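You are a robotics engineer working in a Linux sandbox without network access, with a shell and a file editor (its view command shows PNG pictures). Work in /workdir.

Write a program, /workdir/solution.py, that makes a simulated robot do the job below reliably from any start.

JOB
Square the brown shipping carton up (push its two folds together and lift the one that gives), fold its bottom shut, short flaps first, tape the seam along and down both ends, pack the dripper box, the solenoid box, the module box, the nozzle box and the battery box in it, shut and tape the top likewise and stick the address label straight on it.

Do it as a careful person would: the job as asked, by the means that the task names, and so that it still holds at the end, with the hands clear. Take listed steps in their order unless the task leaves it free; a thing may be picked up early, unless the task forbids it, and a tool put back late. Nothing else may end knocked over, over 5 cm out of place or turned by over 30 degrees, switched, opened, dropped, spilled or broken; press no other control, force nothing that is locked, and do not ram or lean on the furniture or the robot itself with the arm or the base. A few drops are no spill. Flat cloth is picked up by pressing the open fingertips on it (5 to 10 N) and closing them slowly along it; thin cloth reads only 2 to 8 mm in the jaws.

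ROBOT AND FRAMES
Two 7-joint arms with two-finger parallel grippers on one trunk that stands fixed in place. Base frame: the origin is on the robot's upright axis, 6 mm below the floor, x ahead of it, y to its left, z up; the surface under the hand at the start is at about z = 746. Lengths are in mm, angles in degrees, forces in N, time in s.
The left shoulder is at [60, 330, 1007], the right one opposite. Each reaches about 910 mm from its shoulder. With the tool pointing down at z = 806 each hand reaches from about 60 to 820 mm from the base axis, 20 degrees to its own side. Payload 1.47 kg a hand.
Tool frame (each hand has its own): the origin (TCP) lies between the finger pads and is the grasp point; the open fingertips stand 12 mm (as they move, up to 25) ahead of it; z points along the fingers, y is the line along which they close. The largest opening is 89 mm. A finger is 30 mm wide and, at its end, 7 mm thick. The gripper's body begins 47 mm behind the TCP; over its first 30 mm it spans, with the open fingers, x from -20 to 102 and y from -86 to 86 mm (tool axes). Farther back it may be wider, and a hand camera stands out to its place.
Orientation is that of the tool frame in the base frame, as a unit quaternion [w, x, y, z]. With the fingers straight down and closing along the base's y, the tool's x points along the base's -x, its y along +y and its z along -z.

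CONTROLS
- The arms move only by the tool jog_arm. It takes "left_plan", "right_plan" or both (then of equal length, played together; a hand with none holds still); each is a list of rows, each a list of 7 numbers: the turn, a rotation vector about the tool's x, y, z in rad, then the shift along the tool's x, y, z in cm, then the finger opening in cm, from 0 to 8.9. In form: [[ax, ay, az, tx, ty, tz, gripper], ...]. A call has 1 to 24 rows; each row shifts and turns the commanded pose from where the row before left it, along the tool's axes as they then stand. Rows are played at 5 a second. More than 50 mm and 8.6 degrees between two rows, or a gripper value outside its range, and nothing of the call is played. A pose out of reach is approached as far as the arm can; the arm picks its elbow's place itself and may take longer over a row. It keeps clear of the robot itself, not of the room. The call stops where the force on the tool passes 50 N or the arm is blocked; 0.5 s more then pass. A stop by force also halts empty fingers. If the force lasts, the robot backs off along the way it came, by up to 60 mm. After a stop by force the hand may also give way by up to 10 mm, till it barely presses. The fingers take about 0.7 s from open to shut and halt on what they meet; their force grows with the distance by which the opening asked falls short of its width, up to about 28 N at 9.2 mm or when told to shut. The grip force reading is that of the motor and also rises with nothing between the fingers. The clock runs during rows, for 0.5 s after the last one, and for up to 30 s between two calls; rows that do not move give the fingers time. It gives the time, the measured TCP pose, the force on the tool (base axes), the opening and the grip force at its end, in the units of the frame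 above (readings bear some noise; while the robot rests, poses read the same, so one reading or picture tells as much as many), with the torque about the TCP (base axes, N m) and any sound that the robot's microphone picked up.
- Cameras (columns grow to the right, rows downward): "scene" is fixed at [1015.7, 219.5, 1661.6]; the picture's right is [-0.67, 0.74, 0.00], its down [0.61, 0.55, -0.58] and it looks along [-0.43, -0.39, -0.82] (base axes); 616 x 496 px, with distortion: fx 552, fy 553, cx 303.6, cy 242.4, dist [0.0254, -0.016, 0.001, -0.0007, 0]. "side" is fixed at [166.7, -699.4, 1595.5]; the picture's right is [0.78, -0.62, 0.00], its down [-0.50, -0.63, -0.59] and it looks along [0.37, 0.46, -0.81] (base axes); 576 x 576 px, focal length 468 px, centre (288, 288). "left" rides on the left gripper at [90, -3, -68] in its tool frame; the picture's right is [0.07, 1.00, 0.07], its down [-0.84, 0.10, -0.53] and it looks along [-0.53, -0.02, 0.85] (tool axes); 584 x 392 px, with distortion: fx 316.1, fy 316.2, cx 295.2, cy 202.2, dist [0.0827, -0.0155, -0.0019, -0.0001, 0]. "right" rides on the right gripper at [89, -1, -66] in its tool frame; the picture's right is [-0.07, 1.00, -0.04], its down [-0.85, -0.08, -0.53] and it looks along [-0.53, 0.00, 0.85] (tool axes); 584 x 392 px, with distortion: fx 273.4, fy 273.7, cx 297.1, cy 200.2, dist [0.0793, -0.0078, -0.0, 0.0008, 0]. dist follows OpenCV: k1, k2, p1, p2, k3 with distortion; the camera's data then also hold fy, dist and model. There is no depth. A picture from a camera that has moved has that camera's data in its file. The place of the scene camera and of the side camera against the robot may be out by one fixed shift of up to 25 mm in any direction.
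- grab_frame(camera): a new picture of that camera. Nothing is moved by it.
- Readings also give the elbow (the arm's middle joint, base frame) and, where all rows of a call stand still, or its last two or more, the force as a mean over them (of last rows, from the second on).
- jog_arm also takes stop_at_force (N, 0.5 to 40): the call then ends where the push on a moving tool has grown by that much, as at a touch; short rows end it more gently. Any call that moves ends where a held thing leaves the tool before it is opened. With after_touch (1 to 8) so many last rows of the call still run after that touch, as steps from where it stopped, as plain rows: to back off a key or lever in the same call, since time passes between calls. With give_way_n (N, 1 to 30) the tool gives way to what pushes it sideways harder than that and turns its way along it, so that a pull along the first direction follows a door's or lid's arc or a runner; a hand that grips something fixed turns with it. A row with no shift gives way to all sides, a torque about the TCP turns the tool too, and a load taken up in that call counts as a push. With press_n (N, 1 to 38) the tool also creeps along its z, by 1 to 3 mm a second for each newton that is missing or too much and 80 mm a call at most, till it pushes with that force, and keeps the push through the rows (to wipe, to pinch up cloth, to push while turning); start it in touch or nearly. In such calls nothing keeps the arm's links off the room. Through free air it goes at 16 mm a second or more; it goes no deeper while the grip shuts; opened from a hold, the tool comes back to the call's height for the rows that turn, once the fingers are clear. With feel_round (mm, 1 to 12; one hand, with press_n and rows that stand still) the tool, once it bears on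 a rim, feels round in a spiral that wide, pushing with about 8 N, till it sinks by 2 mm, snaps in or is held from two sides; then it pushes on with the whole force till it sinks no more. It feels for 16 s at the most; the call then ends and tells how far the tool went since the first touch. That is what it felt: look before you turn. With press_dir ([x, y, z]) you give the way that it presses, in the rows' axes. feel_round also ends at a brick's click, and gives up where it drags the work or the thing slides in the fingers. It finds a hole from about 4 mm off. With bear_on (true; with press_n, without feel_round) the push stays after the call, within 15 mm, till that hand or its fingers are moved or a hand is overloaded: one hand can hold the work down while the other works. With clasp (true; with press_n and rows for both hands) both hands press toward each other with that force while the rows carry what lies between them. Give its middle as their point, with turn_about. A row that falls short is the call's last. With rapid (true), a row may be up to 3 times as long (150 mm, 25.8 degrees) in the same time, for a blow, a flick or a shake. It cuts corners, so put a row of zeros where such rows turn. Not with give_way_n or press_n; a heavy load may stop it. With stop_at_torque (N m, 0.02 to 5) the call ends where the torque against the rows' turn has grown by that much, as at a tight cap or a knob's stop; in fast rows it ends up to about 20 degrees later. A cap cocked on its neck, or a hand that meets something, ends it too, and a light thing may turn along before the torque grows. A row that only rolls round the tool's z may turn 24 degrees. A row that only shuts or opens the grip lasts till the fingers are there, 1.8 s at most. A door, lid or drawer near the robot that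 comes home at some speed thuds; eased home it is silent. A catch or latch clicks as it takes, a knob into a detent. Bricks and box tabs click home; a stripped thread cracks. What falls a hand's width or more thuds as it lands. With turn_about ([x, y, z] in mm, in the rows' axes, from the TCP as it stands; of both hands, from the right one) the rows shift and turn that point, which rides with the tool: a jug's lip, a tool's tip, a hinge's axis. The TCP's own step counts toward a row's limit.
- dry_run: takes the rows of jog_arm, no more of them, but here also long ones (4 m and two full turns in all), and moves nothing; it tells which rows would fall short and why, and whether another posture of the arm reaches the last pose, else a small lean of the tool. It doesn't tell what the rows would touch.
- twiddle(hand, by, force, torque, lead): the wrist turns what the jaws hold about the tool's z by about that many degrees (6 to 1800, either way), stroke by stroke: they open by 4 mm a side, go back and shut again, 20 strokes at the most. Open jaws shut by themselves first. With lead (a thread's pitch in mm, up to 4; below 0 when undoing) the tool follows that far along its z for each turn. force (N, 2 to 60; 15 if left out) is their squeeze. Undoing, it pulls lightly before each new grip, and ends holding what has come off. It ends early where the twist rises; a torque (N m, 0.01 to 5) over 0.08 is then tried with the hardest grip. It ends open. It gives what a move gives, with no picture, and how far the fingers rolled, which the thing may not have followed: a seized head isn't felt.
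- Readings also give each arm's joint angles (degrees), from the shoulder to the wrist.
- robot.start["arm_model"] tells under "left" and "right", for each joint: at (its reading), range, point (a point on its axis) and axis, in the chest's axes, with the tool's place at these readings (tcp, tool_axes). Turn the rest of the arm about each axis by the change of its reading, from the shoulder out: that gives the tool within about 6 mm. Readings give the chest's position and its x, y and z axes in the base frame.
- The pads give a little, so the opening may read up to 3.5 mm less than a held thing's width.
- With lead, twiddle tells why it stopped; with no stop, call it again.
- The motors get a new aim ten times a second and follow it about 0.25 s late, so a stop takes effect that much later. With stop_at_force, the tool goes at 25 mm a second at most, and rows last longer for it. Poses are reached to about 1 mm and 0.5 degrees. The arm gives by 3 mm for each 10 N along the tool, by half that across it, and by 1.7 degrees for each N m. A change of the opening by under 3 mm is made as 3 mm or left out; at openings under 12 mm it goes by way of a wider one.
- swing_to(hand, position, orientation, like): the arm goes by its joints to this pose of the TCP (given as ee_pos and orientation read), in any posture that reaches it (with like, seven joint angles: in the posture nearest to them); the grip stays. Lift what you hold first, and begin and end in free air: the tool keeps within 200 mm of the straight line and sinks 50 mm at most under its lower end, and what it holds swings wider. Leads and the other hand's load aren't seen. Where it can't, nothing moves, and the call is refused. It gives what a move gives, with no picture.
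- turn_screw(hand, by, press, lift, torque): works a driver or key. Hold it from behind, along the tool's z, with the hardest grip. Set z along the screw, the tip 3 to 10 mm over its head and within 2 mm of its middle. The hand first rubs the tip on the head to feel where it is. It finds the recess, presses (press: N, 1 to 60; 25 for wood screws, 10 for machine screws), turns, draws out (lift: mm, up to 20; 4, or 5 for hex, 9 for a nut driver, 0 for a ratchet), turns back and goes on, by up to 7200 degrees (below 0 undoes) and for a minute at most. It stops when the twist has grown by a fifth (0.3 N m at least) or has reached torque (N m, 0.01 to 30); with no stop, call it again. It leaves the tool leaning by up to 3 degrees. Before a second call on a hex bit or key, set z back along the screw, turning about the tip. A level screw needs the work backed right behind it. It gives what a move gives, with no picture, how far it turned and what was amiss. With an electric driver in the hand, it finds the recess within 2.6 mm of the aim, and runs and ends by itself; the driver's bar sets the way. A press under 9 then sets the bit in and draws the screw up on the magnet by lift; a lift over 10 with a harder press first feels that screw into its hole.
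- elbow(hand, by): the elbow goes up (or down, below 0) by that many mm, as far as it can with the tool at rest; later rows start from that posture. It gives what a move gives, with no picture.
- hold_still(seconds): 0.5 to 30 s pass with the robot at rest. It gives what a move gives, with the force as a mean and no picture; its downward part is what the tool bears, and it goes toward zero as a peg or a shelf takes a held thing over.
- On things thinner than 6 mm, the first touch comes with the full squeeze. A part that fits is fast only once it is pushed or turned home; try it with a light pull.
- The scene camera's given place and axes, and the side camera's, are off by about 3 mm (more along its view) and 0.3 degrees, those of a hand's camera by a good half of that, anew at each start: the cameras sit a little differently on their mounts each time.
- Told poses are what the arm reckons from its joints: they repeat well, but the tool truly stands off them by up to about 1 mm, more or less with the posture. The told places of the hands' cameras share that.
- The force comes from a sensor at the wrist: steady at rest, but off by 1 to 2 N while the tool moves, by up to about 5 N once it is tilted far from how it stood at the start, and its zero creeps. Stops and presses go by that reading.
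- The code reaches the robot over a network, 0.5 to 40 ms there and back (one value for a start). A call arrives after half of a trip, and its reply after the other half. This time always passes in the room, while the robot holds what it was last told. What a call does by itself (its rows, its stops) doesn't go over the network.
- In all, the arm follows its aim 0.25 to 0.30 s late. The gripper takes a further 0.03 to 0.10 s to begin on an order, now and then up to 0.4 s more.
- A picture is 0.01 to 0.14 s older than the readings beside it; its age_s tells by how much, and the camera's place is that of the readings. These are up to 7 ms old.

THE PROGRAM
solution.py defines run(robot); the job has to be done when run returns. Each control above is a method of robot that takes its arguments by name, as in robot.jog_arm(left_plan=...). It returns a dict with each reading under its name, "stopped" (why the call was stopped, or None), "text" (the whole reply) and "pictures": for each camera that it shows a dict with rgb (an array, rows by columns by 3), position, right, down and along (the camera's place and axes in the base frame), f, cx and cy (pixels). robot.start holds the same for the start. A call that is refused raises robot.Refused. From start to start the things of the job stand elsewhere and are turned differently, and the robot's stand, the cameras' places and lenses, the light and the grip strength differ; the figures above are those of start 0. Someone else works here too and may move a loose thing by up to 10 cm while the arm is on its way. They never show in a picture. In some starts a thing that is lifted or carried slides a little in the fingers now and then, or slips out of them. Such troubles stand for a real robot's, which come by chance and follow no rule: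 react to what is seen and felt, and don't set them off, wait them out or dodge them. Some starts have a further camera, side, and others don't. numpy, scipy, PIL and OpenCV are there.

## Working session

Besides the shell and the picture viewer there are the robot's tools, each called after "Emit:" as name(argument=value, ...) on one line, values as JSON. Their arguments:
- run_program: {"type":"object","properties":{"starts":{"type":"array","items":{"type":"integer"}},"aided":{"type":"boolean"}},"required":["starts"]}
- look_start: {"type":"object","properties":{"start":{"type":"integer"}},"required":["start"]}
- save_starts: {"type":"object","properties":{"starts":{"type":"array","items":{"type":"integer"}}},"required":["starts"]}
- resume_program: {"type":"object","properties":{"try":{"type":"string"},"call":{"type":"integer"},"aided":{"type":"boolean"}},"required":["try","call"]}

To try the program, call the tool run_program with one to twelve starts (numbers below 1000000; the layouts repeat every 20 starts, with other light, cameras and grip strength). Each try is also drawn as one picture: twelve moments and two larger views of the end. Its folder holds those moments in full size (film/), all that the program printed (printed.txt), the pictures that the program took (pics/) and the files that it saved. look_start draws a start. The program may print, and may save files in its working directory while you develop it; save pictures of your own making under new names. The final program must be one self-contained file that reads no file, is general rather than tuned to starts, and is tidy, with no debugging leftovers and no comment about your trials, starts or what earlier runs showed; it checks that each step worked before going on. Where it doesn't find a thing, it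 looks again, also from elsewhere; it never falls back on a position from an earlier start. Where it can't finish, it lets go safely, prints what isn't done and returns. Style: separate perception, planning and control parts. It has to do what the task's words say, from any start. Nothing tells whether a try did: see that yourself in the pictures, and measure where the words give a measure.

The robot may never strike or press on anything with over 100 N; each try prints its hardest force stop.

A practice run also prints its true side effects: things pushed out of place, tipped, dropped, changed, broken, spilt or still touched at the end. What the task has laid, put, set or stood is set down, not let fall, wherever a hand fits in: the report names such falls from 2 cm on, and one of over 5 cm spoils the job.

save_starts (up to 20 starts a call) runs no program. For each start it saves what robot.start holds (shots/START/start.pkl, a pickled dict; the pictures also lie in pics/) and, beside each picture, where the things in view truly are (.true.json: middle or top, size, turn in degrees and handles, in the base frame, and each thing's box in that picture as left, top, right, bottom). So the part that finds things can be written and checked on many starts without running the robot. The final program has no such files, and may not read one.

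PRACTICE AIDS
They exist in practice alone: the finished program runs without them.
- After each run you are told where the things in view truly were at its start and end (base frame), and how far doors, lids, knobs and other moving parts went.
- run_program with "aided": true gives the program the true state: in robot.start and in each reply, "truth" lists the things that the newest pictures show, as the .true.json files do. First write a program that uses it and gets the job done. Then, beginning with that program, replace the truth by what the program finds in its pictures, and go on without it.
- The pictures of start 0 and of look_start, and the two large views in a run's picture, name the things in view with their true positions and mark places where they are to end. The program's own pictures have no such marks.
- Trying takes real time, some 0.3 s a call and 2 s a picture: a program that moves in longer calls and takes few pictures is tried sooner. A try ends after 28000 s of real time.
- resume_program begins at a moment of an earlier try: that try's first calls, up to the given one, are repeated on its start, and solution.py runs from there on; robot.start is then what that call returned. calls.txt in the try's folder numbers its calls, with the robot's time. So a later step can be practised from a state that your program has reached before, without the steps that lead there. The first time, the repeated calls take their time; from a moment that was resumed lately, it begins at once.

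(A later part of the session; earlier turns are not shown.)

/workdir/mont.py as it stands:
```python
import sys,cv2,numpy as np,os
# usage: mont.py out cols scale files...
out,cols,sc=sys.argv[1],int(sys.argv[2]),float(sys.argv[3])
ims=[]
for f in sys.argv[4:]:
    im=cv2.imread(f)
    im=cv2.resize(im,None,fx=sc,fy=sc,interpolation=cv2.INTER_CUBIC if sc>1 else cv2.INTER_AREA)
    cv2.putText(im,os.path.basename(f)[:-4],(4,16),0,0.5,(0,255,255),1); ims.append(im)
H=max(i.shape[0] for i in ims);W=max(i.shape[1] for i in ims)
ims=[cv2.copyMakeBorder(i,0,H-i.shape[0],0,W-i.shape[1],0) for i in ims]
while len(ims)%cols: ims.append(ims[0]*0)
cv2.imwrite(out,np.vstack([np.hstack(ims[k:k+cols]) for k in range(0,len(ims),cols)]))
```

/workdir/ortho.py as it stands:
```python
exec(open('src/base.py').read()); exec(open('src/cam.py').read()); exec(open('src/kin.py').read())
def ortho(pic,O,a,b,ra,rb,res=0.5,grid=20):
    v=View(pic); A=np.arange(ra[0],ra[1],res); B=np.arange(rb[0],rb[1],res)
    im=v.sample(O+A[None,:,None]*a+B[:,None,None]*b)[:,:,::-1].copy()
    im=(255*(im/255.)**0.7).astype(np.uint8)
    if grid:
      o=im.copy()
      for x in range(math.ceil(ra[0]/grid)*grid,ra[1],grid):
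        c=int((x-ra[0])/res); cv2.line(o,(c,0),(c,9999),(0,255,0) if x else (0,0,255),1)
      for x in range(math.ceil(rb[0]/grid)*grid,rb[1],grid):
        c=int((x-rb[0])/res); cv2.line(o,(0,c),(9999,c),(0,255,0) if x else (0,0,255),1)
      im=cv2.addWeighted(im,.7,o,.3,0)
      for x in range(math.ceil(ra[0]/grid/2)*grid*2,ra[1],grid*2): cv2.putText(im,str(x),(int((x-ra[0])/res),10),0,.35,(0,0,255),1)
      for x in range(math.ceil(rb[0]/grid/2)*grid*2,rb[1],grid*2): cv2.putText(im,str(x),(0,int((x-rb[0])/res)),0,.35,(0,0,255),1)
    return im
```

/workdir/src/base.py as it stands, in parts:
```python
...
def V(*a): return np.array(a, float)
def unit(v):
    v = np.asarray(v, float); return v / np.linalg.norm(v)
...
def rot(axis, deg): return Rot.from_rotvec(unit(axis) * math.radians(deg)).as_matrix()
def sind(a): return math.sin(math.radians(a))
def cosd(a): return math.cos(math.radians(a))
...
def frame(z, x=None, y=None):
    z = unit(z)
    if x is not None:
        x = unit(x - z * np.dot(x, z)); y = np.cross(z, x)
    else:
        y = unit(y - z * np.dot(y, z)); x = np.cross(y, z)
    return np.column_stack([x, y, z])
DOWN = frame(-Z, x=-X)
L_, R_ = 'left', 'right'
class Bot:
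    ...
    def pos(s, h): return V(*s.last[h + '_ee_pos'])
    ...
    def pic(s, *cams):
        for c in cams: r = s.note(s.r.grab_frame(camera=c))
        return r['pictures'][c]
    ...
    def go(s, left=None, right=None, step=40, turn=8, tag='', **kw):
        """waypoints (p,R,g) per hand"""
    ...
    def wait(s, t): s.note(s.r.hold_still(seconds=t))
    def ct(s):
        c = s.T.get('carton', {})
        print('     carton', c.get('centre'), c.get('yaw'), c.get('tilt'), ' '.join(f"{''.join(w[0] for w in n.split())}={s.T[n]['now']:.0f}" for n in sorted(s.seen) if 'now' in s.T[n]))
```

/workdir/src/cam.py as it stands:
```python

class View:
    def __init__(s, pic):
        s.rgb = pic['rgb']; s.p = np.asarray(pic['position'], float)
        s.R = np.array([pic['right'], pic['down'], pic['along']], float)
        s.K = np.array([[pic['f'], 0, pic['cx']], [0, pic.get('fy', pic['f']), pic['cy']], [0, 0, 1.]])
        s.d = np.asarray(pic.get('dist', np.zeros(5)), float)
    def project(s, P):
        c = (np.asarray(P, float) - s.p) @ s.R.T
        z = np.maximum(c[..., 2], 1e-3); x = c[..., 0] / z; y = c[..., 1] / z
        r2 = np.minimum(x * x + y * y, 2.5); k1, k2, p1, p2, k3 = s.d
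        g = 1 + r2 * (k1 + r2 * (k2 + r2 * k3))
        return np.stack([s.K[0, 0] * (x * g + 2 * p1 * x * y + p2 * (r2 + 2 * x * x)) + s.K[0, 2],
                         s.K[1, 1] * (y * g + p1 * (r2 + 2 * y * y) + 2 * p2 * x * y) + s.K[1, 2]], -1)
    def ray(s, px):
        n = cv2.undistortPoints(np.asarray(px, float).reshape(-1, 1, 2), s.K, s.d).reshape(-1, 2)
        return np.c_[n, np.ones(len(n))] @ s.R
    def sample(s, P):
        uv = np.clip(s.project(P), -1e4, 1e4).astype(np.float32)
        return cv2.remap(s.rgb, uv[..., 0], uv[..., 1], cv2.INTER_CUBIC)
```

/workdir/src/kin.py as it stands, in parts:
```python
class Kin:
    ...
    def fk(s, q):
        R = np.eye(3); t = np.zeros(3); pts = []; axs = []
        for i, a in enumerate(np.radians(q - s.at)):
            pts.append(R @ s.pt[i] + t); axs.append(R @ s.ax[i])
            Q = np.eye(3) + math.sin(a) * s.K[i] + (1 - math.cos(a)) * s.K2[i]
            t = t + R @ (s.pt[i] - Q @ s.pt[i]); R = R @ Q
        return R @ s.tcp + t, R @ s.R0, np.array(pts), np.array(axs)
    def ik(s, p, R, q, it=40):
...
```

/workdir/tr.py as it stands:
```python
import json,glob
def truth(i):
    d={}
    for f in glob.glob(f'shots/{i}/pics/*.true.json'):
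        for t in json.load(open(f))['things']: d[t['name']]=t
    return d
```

View /workdir/v/a.png

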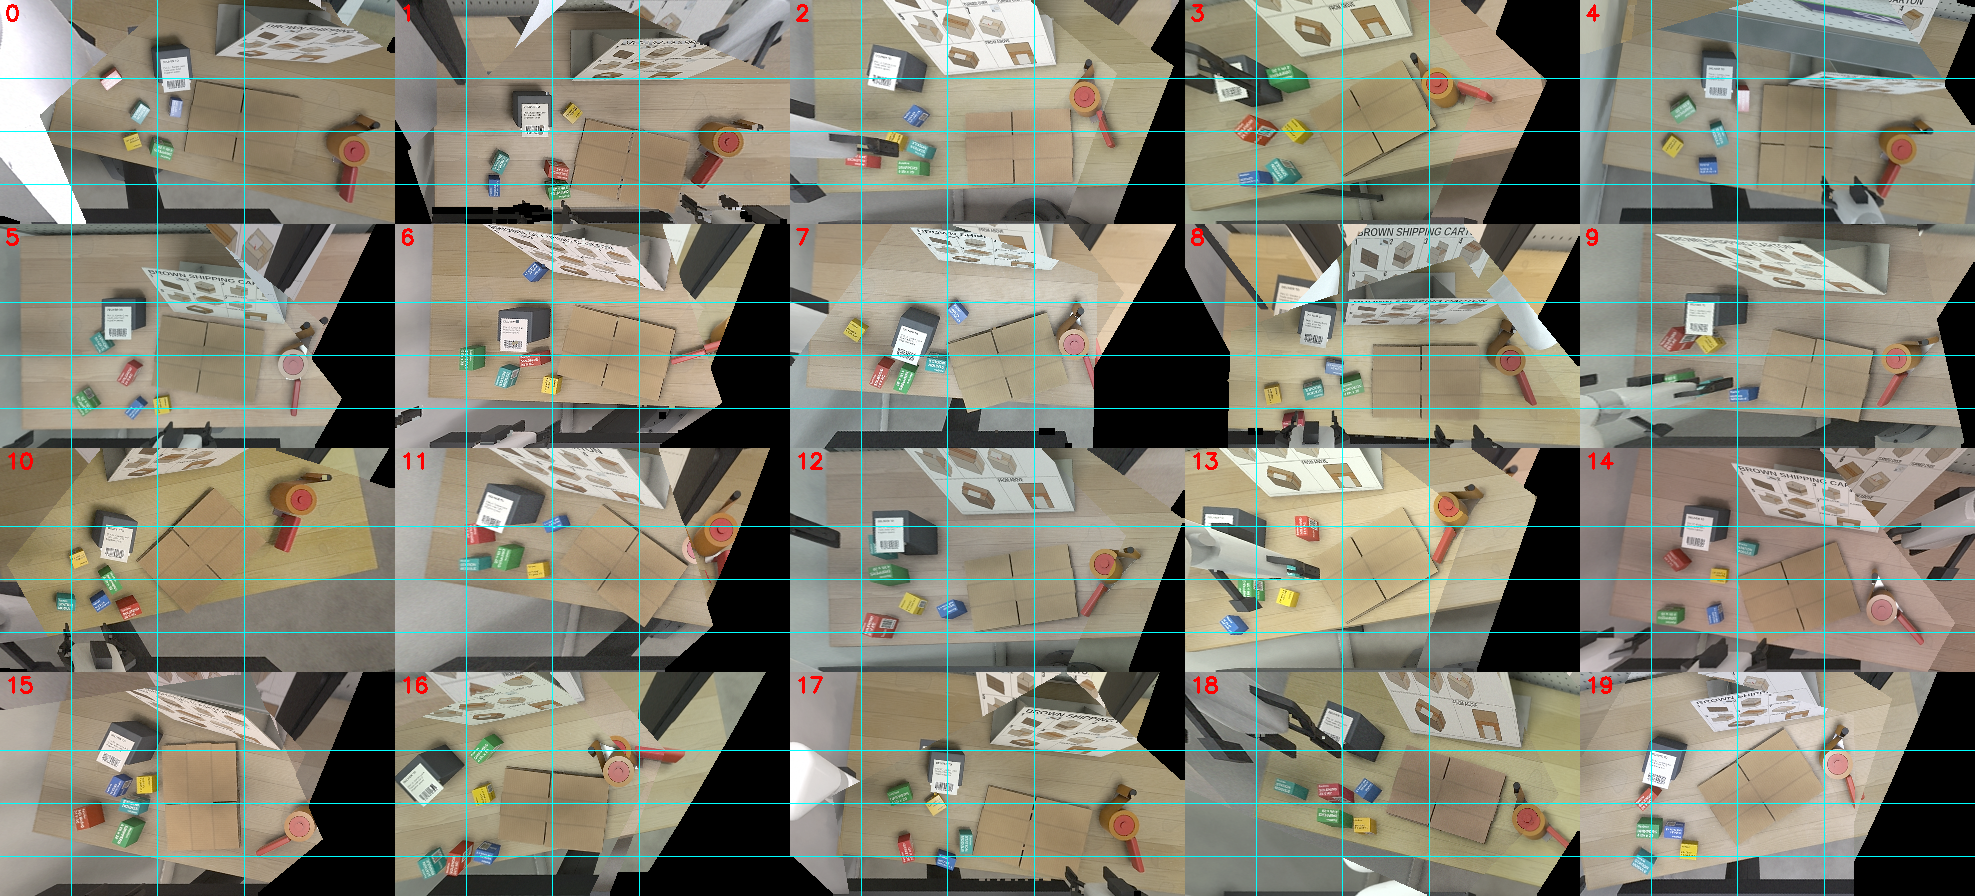

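```bash
cd /workdir; cat > src/dev.py <<'E'

def tipz(g): return 24.6-11.6*(g/89)**2.6
def cframe(b):
    """centre, u (left->right), n (front->back), w (bottom->top)"""
    b.pic('scene','side')
    l,r,f=[V(*b.T[n]['centre']) for n in ('left wall','right wall','carton')]
    c=(l+r)/2; u=unit(r-l); n=unit(c-f-u*((c-f)@u)); b.ct()
    return c,u,n,np.cross(u,n)
def clasp_pose(c,u,s,az,gap,G=60,tilt=45,flip=1):
    """s=-1 left,+1 right; az: turn about -u of the up-leaning direction"""
    up=rot(-u,az)@Z
    z=-s*u*cosd(tilt)-up*sind(tilt)
    R=frame(z,x=up*flip)
    return (c+s*u*(112+gap)-R[:,2]*tipz(G)-R[:,0]*15*flip,R,G)
def tip(b,c,u,c1,u1,lift,sq=7):
    P=lambda c,u,az,gap:dict(left=clasp_pose(c,u,-1,az,gap),right=clasp_pose(c,u,1,az,gap))
    b.go(**P(c+Z*60,u,-45,40),tag='pre'); b.go(**P(c,u,-45,30)); b.go(**P(c,u,-45,-sq),step=6,tag='clasp')
    print(b.last['left_joint angles'],b.last['right_joint angles'])
    W=[P(c+Z*lift,u,-45,-sq)]+[P(c+Z*lift+(c1-c)*V(1,1,0)*t,unit(u+(u1-u)*t),-45+90*t,-sq) for t in np.linspace(0,1,19)[1:]]+[P(c1+Z*5,u1,45,-sq)]
    b.go(left=[w['left'] for w in W],right=[w['right'] for w in W],step=12,tag='turned')
    print(b.last['left_joint angles'],b.last['right_joint angles'])
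    b.go(**P(c1-Z*10,u1,45,-sq),step=3,stop_at_force=2.5,tag='down'); b.pic('side')
    c1=c1+Z*(b.pos(L_)-P(c1,u1,45,0)['left'][0])[2]
    b.go(**P(c1,u1,45,30),step=8)
E
cat > src/e3.py <<'E'
def run(robot):
    b = Bot(robot)
    b.pic('side')
    u = V(cosd(-96), sind(-96), 0); v = np.cross(Z, u); zt = 736
    O = V(498,73, zt); h=26.5; R0 = frame(-Z, x=v)
    def rq(a,r,t):
        R=rot(v,t)@R0; out=R[:,1]*np.sign(R[:,1]@u)
        return (O+u*(109+r*cosd(a))+Z*(2+r*sind(a))+out*7-R[:,2]*24.6,R)
    def path(a): return rq(a,150-(a-108)*.3,min(55,150-a))
    b.wait(20)
    b.go(right=[path(a) for a in range(140,59,-5)],step=10,tag='back'); b.ct()
    c,u,n,w=cframe(b)
    tip(b,c,u,V(520,0,zt+137),-Y,85)
    c,u,n,w=cframe(b); print(c,u,n,w)
E
cat src/base.py src/dev.py src/e3.py > solution.py
```

```text
(no output)
```

Emit:
resume_program(try="012_start16", call=33, aided=true)

```text
start 16: the program ran to its end; ended at 103 s after 15 calls; force stops 0; side effects: pressed on shop wall east with the arm or base; picture: runs/013_start16/film.png
truly, at the start (base frame, mm): brown shipping carton middle [498.0, 73.0, 738.0], turned -96.0 degrees; dripper box middle [722.0, 221.0, 756.0], turned -41.0 degrees; brown shipping carton inside top [459.0, 77.0, 830.0], turned -96.0 degrees; solenoid box middle [326.0, 317.0, 758.0], turned -10.0 degrees; module box middle [300.0, 423.0, 753.0], turned 23.0 degrees; nozzle box middle [335.0, 224.0, 751.0], turned 76.0 degrees; battery box middle [548.0, 241.0, 747.0], turned 17.0 degrees; address label middle [627.0, 381.0, 811.0], turned -47.0 degrees; brown shipping carton back bottom flap middle [389.0, -96.0, 748.0], turned to 0.0 degrees (shut 90.0, open 0.0); label feeder middle [646.0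, 399.0, 774.0], turned -47.0 degrees; brown shipping carton right bottom flap middle [391.0, -117.0, 741.0], turned to -0.0 degrees (shut 90.0, open 0.0); brown shipping carton back wall middle [480.0, -106.0, 748.0], turned to 178.0 degrees (shut 90.0, open 0.0); brown shipping carton right wall middle [478.0, -126.0, 741.0], turned to 2.0 degrees (shut 90.0, open 0.0); brown shipping carton front bottom flap middle [408.0, 83.0, 738.0], turned to 0.0 degrees (shut 90.0, open 0.0); brown shipping carton left bottom flap middle [413.0, 102.0, 745.0], turned to 0.0 degrees (shut 90.0, open 0.0); brown shipping carton left wall middle [500.0, 93.0, 745.0], turned to 2.0 degrees (shut 90.0, open 0.0)
truly, at the end (base frame, mm): brown shipping carton middle [501.0, 93.0, 738.0], turned -96.0 degrees; dripper box middle [722.0, 221.0, 756.0], turned -41.0 degrees; solenoid box middle [326.0, 317.0, 758.0], turned -10.0 degrees; module box middle [300.0, 423.0, 753.0], turned 23.0 degrees; nozzle box middle [432.0, 391.0, 751.0], turned 0.0 degrees; battery box middle [449.0, 471.0, 747.0], turned 0.0 degrees; address label middle [627.0, 381.0, 811.0], turned -47.0 degrees; brown shipping carton left wall middle [508.0, 165.0, 822.0], turned to 64.3 degrees (shut 90.0, open 0.0); brown shipping carton left top flap middle [595.0, 156.0, 822.0], turned to -0.0 degrees (shut 90.0, open 0.0); brown shipping carton left bottom flap middle [421.0, 174.0, 822.0], turned to -0.0 degrees (shut 90.0, open 0.0); brown shipping carton right top flap middle [571.0, -66.0, 820.0], turned to -0.0 degrees (shut 90.0, open 0.0); brown shipping carton right wall middle [485.0, -57.0, 820.0], turned to 64.3 degrees (shut 90.0, open 0.0); brown shipping carton back wall middle [492.0,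 15.0, 904.0], turned to 115.7 degrees (shut 90.0, open 0.0); brown shipping carton back top flap middle [583.0, 5.0, 904.0], turned to 0.0 degrees (shut 90.0, open 0.0); brown shipping carton right bottom flap middle [398.0, -48.0, 820.0], turned to -0.0 degrees (shut 90.0, open 0.0); brown shipping carton back bottom flap middle [402.0, 25.0, 904.0], turned to 0.1 degrees (shut 90.0, open 0.0)
truly, parts that move: brown shipping carton back bottom flap turns from 90 (shut) to 0 (open) degrees: 0 at the start, 0 to 0.1 on the way, 0.1 at the end; brown shipping carton right bottom flap turns from 90 (shut) to 0 (open) degrees: -0 at the start, -0 to -0 on the way, -0 at the end; brown shipping carton back wall turns from 90 (shut) to 0 (open) degrees: 178 at the start, 45 to 178 on the way, 115.7 at the end; brown shipping carton right wall turns from 90 (shut) to 0 (open) degrees: 2 at the start, 2 to 135 on the way, 64.3 at the end; brown shipping carton front bottom flap turns from 90 (shut) to 0 (open) degrees: 0 at the start, 0 to 0.2 on the way, 0.2 at the end; brown shipping carton left bottom flap turns from 90 (shut) to 0 (open) degrees: 0 at the start, 0 to 0 on the way, -0 at the end; brown shipping carton left wall turns from 90 (shut) to 0 (open) degrees: 2 at the start, 2 to 135 on the way, 64.3 at the end; brown shipping carton left top flap turns from 90 (shut) to 0 (open) degrees: 0 at the start, 0 to 0 on the way, -0 at the end
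#37 back | r [ 475.1 -142.   889. ] e[-0.4 -0.8  0.2] a0 F[-0.2  0.4 -0.4] w0.0 
     carton [501.0, 93.0, 738.0] -96.0 0 bbf=0 bw=85 lbf=-0 ltf=-0 lw=95 rbf=-0 rtf=-0 rw=95
     carton [501.0, 93.0, 738.0] -96.0 0 bw=85 lbf=-0 ltf=-0 lw=95 rbf=-0 rtf=-0 rw=95
#40 pre | l [520.3 296.8 917.8] e[0. 0. 0.] a0 F[0.4 0.5 0. ] w59.9 | r [478.7 -94.  892. ] e[0. 0. 0.] a0 F[ 0.4  0.7 -0.4] w59.9 {'stopped': 'stopped in row 14 (left hand): the arm was blocked (forearm on something outside); the commanded pose is now the measured one', 'the left forearm leant on so
#41  | l [519.8 293.  902.6] e[0. 0. 0.] a0 F[0.3 0.3 0.3] w59.9 | r [479.  -88.3 882.1] e[0. 0. 0.] a0 F[ 0.3  0.4 -0.5] w59.9 {'stopped': 'stopped in row 3 (left hand): the arm was blocked (forearm on something outside); the commanded pose is now the measured one', 'the left forearm leant on som
#42 clasp | l [518.3 275.1 889.6] e[0. 0. 0.] a0 F[ 0.8  0.6 -0.1] w59.9 | r [480.1 -76.4 871.1] e[0. 0. 0.] a0 F[0.2 0.6 0. ] w59.9 {'stopped': 'stopped in row 6 (left hand): the arm was blocked (forearm on something outside); the commanded pose is now the measured one', 'the left forearm leant on som
[-98.5, 50.5, 88.3, 147.1, 4.3, 16.8, -116.7] [-52.1, 36.8, 74.5, 156.6, -2.4, -30.5, -76.4]
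#43 turned | l [520.6 274.3 892.6] e[0. 0. 0.] a0 F[0.6 0.8 0.1] w59.9 | r [480.3 -76.4 871.3] e[0. 0. 0.] a0 F[0.3 0.2 0. ] w59.9 {'stopped': 'stopped in row 3 (left hand): the arm was blocked; the commanded pose is now the measured one', 'the left forearm leant on something, up to 95 N': '', 'harde
[-98.4, 50.9, 88.4, 146.7, 4.2, 17.0, -116.4] [-51.9, 36.7, 74.2, 156.5, -3.1, -30.5, -76.1]
#44 down | l [521.3 275.7 892.8] e[0. 0. 0.] a0 F[ 0.7  0.3 -0.1] w59.9 | r [480.2 -76.9 870.7] e[0. 0. 0.] a0 F[ 0.6  0.6 -0.3] w59.9 {'stopped': 'stopped in row 2 (left hand): the arm was blocked (forearm on something outside); the commanded pose is now the measured one', 'the left forearm leant on som
#46  | l [523.3 168.1 892.7] e[ 0.6  1.  -0.1] a0 F[ 0.6  0.1 -0.4] w59.9 | r [ 521.8 -165.3  893.6] e[-0.9  1.8  0.8] a0 F[0.3 0.2 0. ] w59.9 {'the left forearm leant on something, up to 44 N': '', 'hardest press of base, trunk or arm so far': '104 N', 'stops so far': 5}
     carton [501.0, 93.0, 738.0] -96.0 0 bbf=0 btf=0 bw=116 lbf=-0 ltf=-0 lw=64 rbf=-0 rtf=-0 rw=64
[496.5  54.  821. ] [-0.1 -1.  -0. ] [-0. -0.  1.] [-1.   0.1 -0. ]
```

```bash
cd /workdir; ./m 4 0.7 side 3
```

```text
(no output)
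```

View /workdir/v/a.png

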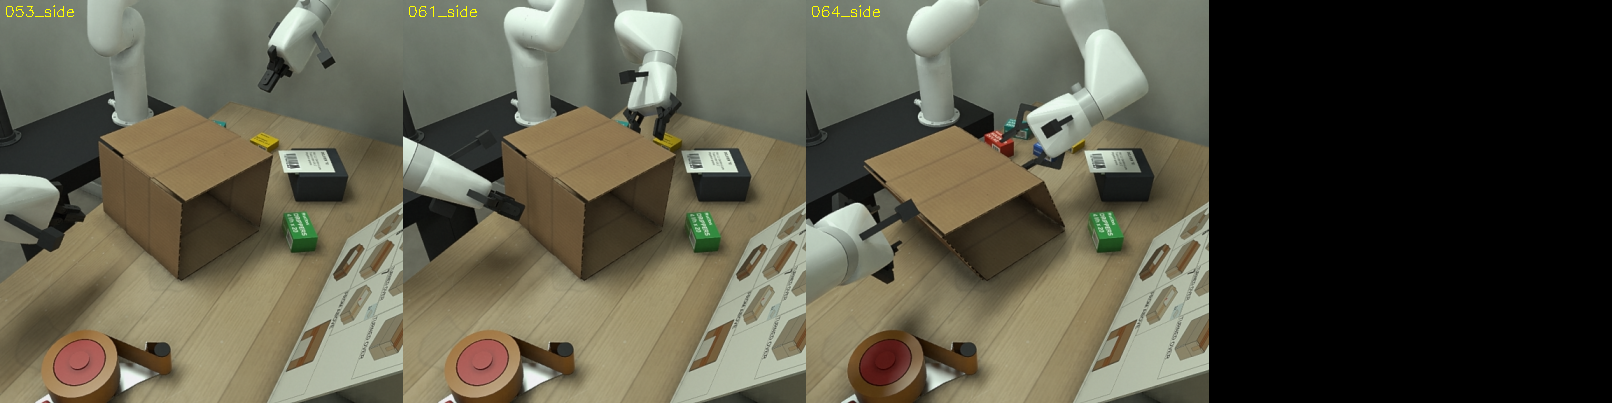

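```bash
cd /workdir
python3 -c "
from ortho import *
import json
ims=[]
for n in ('011','014'):
  pic=json.load(open(f'runs/003_start8/pics/{n}_right.json')); pic['rgb']=cv2.imread(f'runs/003_start8/pics/{n}_right.png')[:,:,::-1].copy()
  a=V(cosd(22),sind(22),0); bb=-np.cross(Z,a)
  if n=='011': ims.append(ortho(pic,V(472,-618,790),a,bb,(-170,170),(-80,80),0.3,10))
  else: ims.append(ortho(pic,V(472,-618,796),a,bb,(-30,170),(-80,80),0.3,10))
cv2.imwrite('v/a.png',np.hstack(ims))
a=cv2.imread('runs/003_start8/pics/016_right.png')[200:320,250:360]; b=cv2.imread('runs/003_start8/pics/019_right.png')[230:350,420:530];c=cv2.imread('runs/003_start8/pics/014_right.png')[150:270,220:330]
cv2.imwrite('v/b.png',(255*(cv2.resize(np.hstack([a,b,c]),None,fx=4,fy=4,interpolation=cv2.INTER_CUBIC)/255.)**.5).astype(np.uint8))
"
```

```text
(no output)
```

View /workdir/v/a.png

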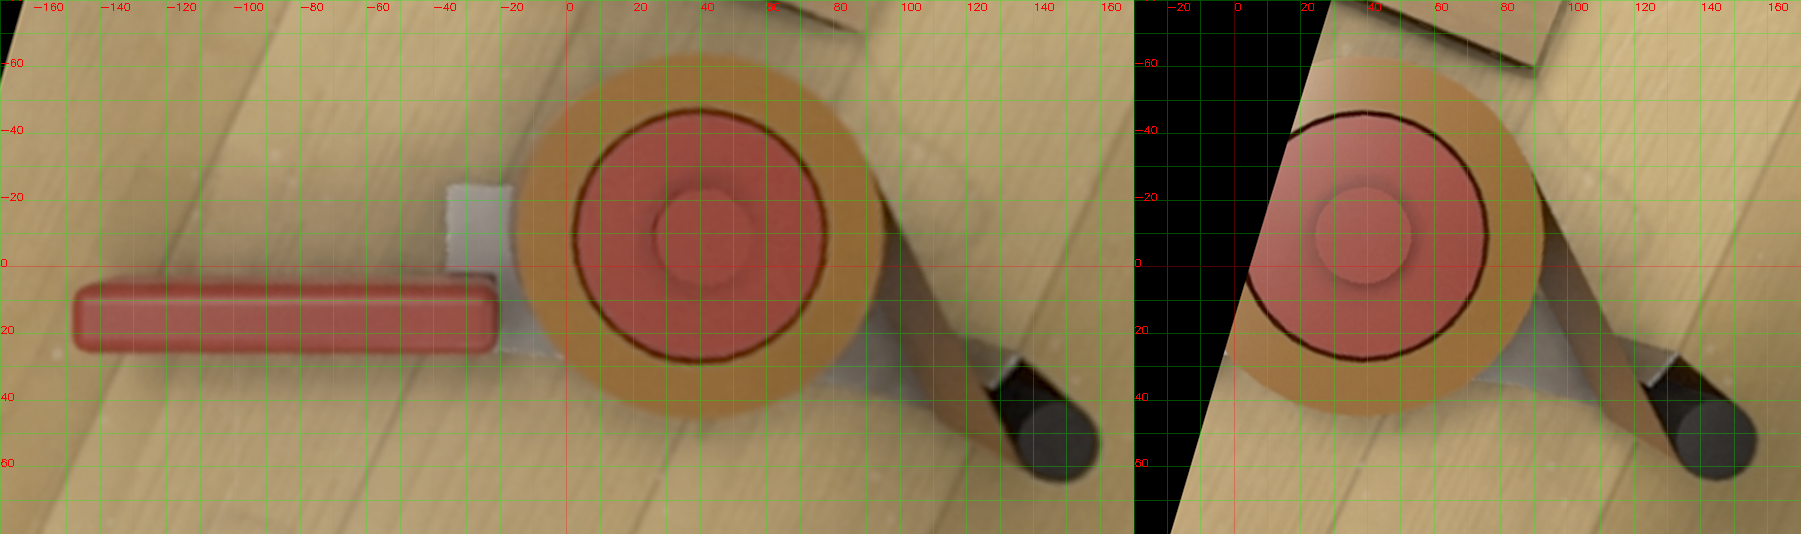

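View /workdir/v/b.png

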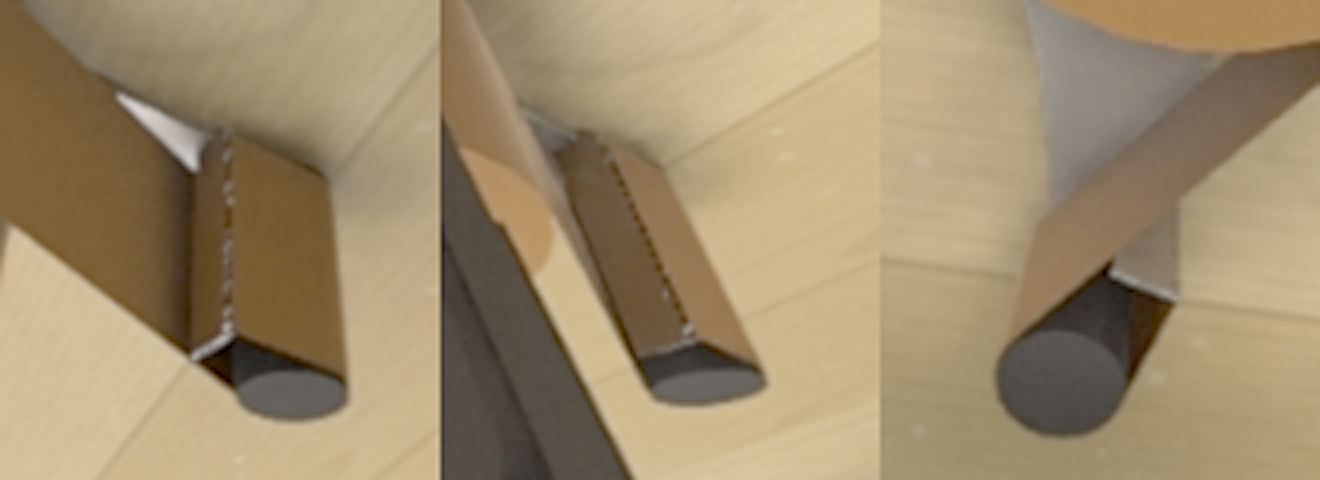

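```bash
cd /workdir
python3 -c "
from ortho import *
s=pickle.load(open('shots/8/start.pkl','rb'))
k=Kin(s['arm_model']['right']); q=k.at.copy(); p,R,_,_=k.fk(q)
W=[(V(520,-280,1050), rot(Y,-25)@DOWN,[80.1, -44.8, -55.7, 128.9, -53.4, 63.7, -135.1]),(V(660,-200,1000), rot(Y,-25)@DOWN,[128.8, -34.1, -100.8, 103.9, -54.0, 53.7, -133.3]),(V(660,-400,1000), rot(Y,-25)@DOWN,[101.9, -41.0, -93.0, 106.9, -53.5, 51.9, -154.1]),(V(620,-300,900), rot(Y,-25)@DOWN,[110.2, -35.7, -102.0, 122.8, -64.6, 38.0, -132.9]),(V(480,-600,980), rot(Y,25)@DOWN,[105.7, -60.5, -88.6, 76.0, -59.4, 123.1, -175.4]),(V(580,-600,880), rot(Y,10)@DOWN,[109.1, -70.7, -92.7, 77.5, -69.6, 101.5, -173.3]),(V(560,-500,850), rot(Z,-80)@rot(Y,-10)@DOWN,[98.2, -62.2, -93.5, 111.5, -74.3, 80.2, -72.0]),(V(400,-500,850), rot(Z,-80)@rot(Y,-10)@DOWN,[63.6, -64.0, -77.6, 143.4, -74.5, 79.4, -71.3])]
for P,Q,qq in W:
    rv=Rot.from_matrix(R.T@Q).as_rotvec()
    for t in np.linspace(0,1,12)[1:]: q=k.ik(p+(P-p)*t,R@Rot.from_rotvec(rv*t).as_matrix(),q)
    print(q,k.fk(q)[2][3],'|',V(*qq),k.fk(V(*qq))[2][3],k.fk(V(*qq))[0]-P); p,R=P,Q; q=V(*qq)
k=Kin(s['arm_model']['left']); print(k.fk(V(-98.5, 50.5, 88.3, 147.1, 4.3, 16.8, -116.7))[2])
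for h in (L_,R_):
  k=Kin(s['arm_model'][h]); np.set_printoptions(precision=2); r=k.fk(np.zeros(7)); print(r[0],r[1].T.ravel()); print(np.c_[r[2],r[3]])
"
```

```text
[  80.1  -45.1  -55.6  129.   -53.7   63.7 -135. ] [  70.5 -521.4 1234.8] | [  80.1  -44.8  -55.7  128.9  -53.4   63.7 -135.1] [  70.8 -520.2 1235.8] [ 0.1 -0.  -0.5]
[ 128.9  -33.6 -101.2  104.   -53.4   53.4 -133.8] [ 207.1 -430.3 1245.6] | [ 128.8  -34.1 -100.8  103.9  -54.    53.7 -133.3] [ 208.2 -432.1 1244.1] [ 0.5  0.  -0. ]
[ 102.2  -39.9  -93.8  107.   -52.5   51.6 -154.5] [ 151.4 -505.4 1229.4] | [ 101.9  -41.   -93.   106.9  -53.5   51.9 -154.1] [ 151.4 -509.3 1226.3] [0.5 0.  1.6]
[ 110.   -36.4 -101.4  122.6  -64.9   38.4 -132.7] [ 170.7 -483.7 1236.6] | [ 110.2  -35.7 -102.   122.8  -64.6   38.  -132.9] [ 170.3 -481.1 1238.6] [-1.3 -1.7 -1.8]
numpy/linalg/_linalg.py:2431: RuntimeWarning: invalid value encountered in det
  r = _umath_linalg.det(a, signature=signature)
Traceback (most recent call last):
  File "<string>", line 8, in <module>
    for t in np.linspace(0,1,12)[1:]: q=k.ik(p+(P-p)*t,R@Rot.from_rotvec(rv*t).as_matrix(),q)
                                        ~~~~^^^^^^^^^^^^^^^^^^^^^^^^^^^^^^^^^^^^^^^^^^^^^^^^^
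  File "<string>", line 18, in ik
  File "scipy/spatial/transform/_rotation.pyx", line 1159, in scipy.spatial.transform._rotation.Rotation.from_matrix
numpy.linalg.LinAlgError: SVD did not converge
```

```bash
cd /workdir; python3 -c "
from ortho import *
s=pickle.load(open('shots/8/start.pkl','rb'))
k=Kin(s['arm_model']['left']); print(k.fk(V(-98.5, 50.5, 88.3, 147.1, 4.3, 16.8, -116.7))[2])
for h in (L_,R_):
  k=Kin(s['arm_model'][h]); np.set_printoptions(precision=2); r=k.fk(np.zeros(7)); print(r[0],r[1].T.ravel()); print(np.c_[r[2],r[3]])
"; python3 mont.py v/a.png 2 0.8 runs/013_start16/film/0[57]*.png; tail -3 runs/013_start16/calls.txt
```

```text
[[  60.   330.  1007. ]
 [  60.   330.  1007. ]
 [  26.6  553.6 1193.4]
 [  78.5  562.4 1192.2]
 [ 354.   416.8 1030.3]
 [ 354.   416.8 1030.3]
 [ 460.2  380.4  979.5]]
[ -40.87  329.85 1889.33] [-1. -0. -0.  0. -1. -0. -0. -0.  1.]
[[  60.    330.   1007.      0.      0.     -1.  ]
 [  60.    330.   1007.      0.      1.      0.  ]
 [  59.97  329.97 1300.05   -0.     -0.     -1.  ]
 [ 112.55  329.99 1300.01   -0.      1.      0.  ]
 [  35.04  329.98 1642.5     0.      0.     -1.  ]
 [  35.04  329.98 1642.5    -0.      1.      0.  ]
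 [ -40.88  329.92 1739.53    0.      0.     -1.  ]]
[ -40.99 -329.89 1889.35] [-1. -0.  0.  0. -1. -0.  0. -0.  1.]
[[  60.   -330.   1007.      0.      0.      1.  ]
 [  60.   -330.   1007.     -0.      1.      0.  ]
 [  60.02 -329.97 1300.03    0.     -0.      1.  ]
 [ 112.53 -329.99 1300.02   -0.      1.     -0.  ]
 [  35.08 -329.94 1642.53    0.      0.      1.  ]
 [  35.08 -329.94 1642.53   -0.      1.     -0.  ]
 [ -40.95 -329.96 1739.55    0.     -0.      1.  ]]
46 102.9 s jog_arm
47 102.9 s grab_frame
48 102.9 s grab_frame
```

View /workdir/v/a.png

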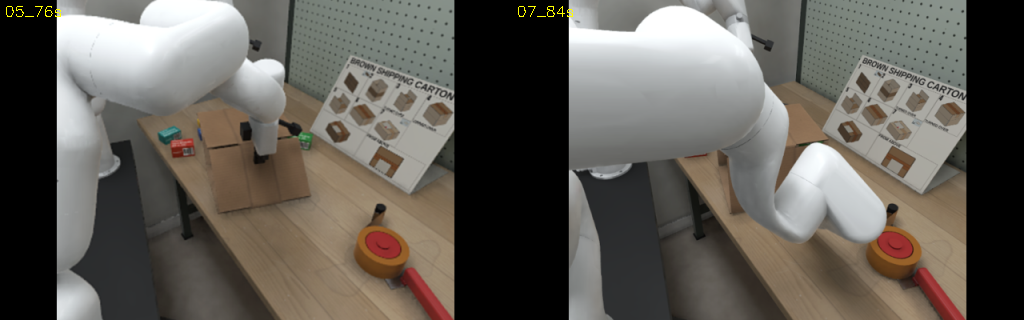

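Emit:
save_starts(starts=[20,21,22,23,24,25,26,27,28,29,30,31,32,33,34,35,36,37,38,39])

```text
shots/20: start.pkl, pics/000_scene.true.json, pics/000_right.true.json, pics/000_left.true.json, pics/000_side.true.json
shots/21: start.pkl, pics/000_scene.true.json, pics/000_right.true.json, pics/000_left.true.json, pics/000_side.true.json
shots/22: start.pkl, pics/000_scene.true.json, pics/000_right.true.json, pics/000_left.true.json, pics/000_side.true.json
shots/23: start.pkl, pics/000_scene.true.json, pics/000_right.true.json, pics/000_left.true.json, pics/000_side.true.json
shots/24: start.pkl, pics/000_scene.true.json, pics/000_right.true.json, pics/000_left.true.json, pics/000_side.true.json
shots/25: start.pkl, pics/000_scene.true.json, pics/000_right.true.json, pics/000_left.true.json, pics/000_side.true.json
shots/26: start.pkl, pics/000_scene.true.json, pics/000_right.true.json, pics/000_left.true.json, pics/000_side.true.json
shots/27: start.pkl, pics/000_scene.true.json, pics/000_right.true.json, pics/000_left.true.json, pics/000_side.true.json
shots/28: start.pkl, pics/000_scene.true.json, pics/000_right.true.json, pics/000_left.true.json, pics/000_side.true.json
shots/29: start.pkl, pics/000_scene.true.json, pics/000_right.true.json, pics/000_left.true.json, pics/000_side.true.json
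shots/30: start.pkl, pics/000_scene.true.json, pics/000_right.true.json, pics/000_left.true.json, pics/000_side.true.json
shots/31: start.pkl, pics/000_scene.true.json, pics/000_right.true.json, pics/000_left.true.json, pics/000_side.true.json
shots/32: start.pkl, pics/000_scene.true.json, pics/000_right.true.json, pics/000_left.true.json, pics/000_side.true.json
shots/33: start.pkl, pics/000_scene.true.json, pics/000_right.true.json, pics/000_left.true.json, pics/000_side.true.json
shots/34: start.pkl, pics/000_scene.true.json, pics/000_right.true.json, pics/000_left.true.json, pics/000_side.true.json
shots/35: start.pkl, pics/000_scene.true.json, pics/000_right.true.json, pics/000_left.true.json, pics/000_side.true.json
shots/36: start.pkl, pics/000_scene.true.json, pics/000_right.true.json, pics/000_left.true.json, pics/000_side.true.json
shots/37: start.pkl, pics/000_scene.true.json, pics/000_right.true.json, pics/000_left.true.json, pics/000_side.true.json
shots/38: start.pkl, pics/000_scene.true.json, pics/000_right.true.json, pics/000_left.true.json, pics/000_side.true.json
shots/39: start.pkl, pics/000_scene.true.json, pics/000_right.true.json, pics/000_left.true.json, pics/000_side.true.json
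```

```bash
cd /workdir; python3 -c "
from tr import *
import pickle
for i in (0,20,4,24,16,36):
    d=truth(i)
    print(i,[(n[:3],[int(x) for x in d[n]['centre']],int(d[n]['yaw']),int(d[n]['size'][0])) for n in sorted(d) if n.endswith(('box','carton','label'))])
print([i for i in range(40) if 'side' not in pickle.load(open(f'shots/{i}/start.pkl','rb'))['pictures']])
"
```

```text
0 [('add', [750, -39, 821], -84, 91), ('bat', [484, 100, 757], 109, 56), ('bro', [554, -223, 748], -100, 220), ('dri', [459, -5, 765], 74, 75), ('mod', [593, 73, 762], 146, 65), ('noz', [610, -58, 760], 171, 61), ('sol', [717, 179, 767], -53, 70)]
20 [('add', [750, -39, 821], -84, 91), ('bat', [484, 100, 757], 109, 56), ('bro', [554, -223, 748], -100, 220), ('dri', [459, -5, 765], 74, 75), ('mod', [593, 73, 762], 146, 65), ('noz', [610, -58, 760], 171, 61), ('sol', [717, 179, 767], -53, 70)]
4 [('add', [725, 95, 824], -93, 91), ('bat', [464, 260, 760], 143, 62), ('bro', [393, -196, 751], -4, 220), ('dri', [602, 221, 769], 125, 82), ('mod', [509, 88, 766], -159, 72), ('noz', [390, 129, 764], -88, 67), ('sol', [644, 5, 772], 178, 77)]
24 [('add', [725, 95, 824], -93, 91), ('bat', [464, 260, 760], 143, 62), ('bro', [393, -196, 751], -4, 220), ('dri', [602, 221, 769], 125, 82), ('mod', [509, 88, 766], -159, 72), ('noz', [390, 129, 764], -88, 67), ('sol', [644, 5, 772], 178, 77)]
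16 [('add', [627, 381, 811], -47, 91), ('bat', [548, 241, 747], 17, 60), ('bro', [498, 73, 738], -96, 220), ('dri', [722, 221, 756], -41, 80), ('mod', [300, 423, 753], 23, 70), ('noz', [335, 224, 751], 76, 65), ('sol', [326, 317, 758], -10, 75)]
36 [('add', [627, 381, 811], -47, 91), ('bat', [548, 241, 747], 17, 60), ('bro', [498, 73, 738], -96, 220), ('dri', [722, 221, 756], -41, 80), ('mod', [300, 423, 753], 23, 70), ('noz', [335, 224, 751], 76, 65), ('sol', [326, 317, 758], -10, 75)]
[]
```

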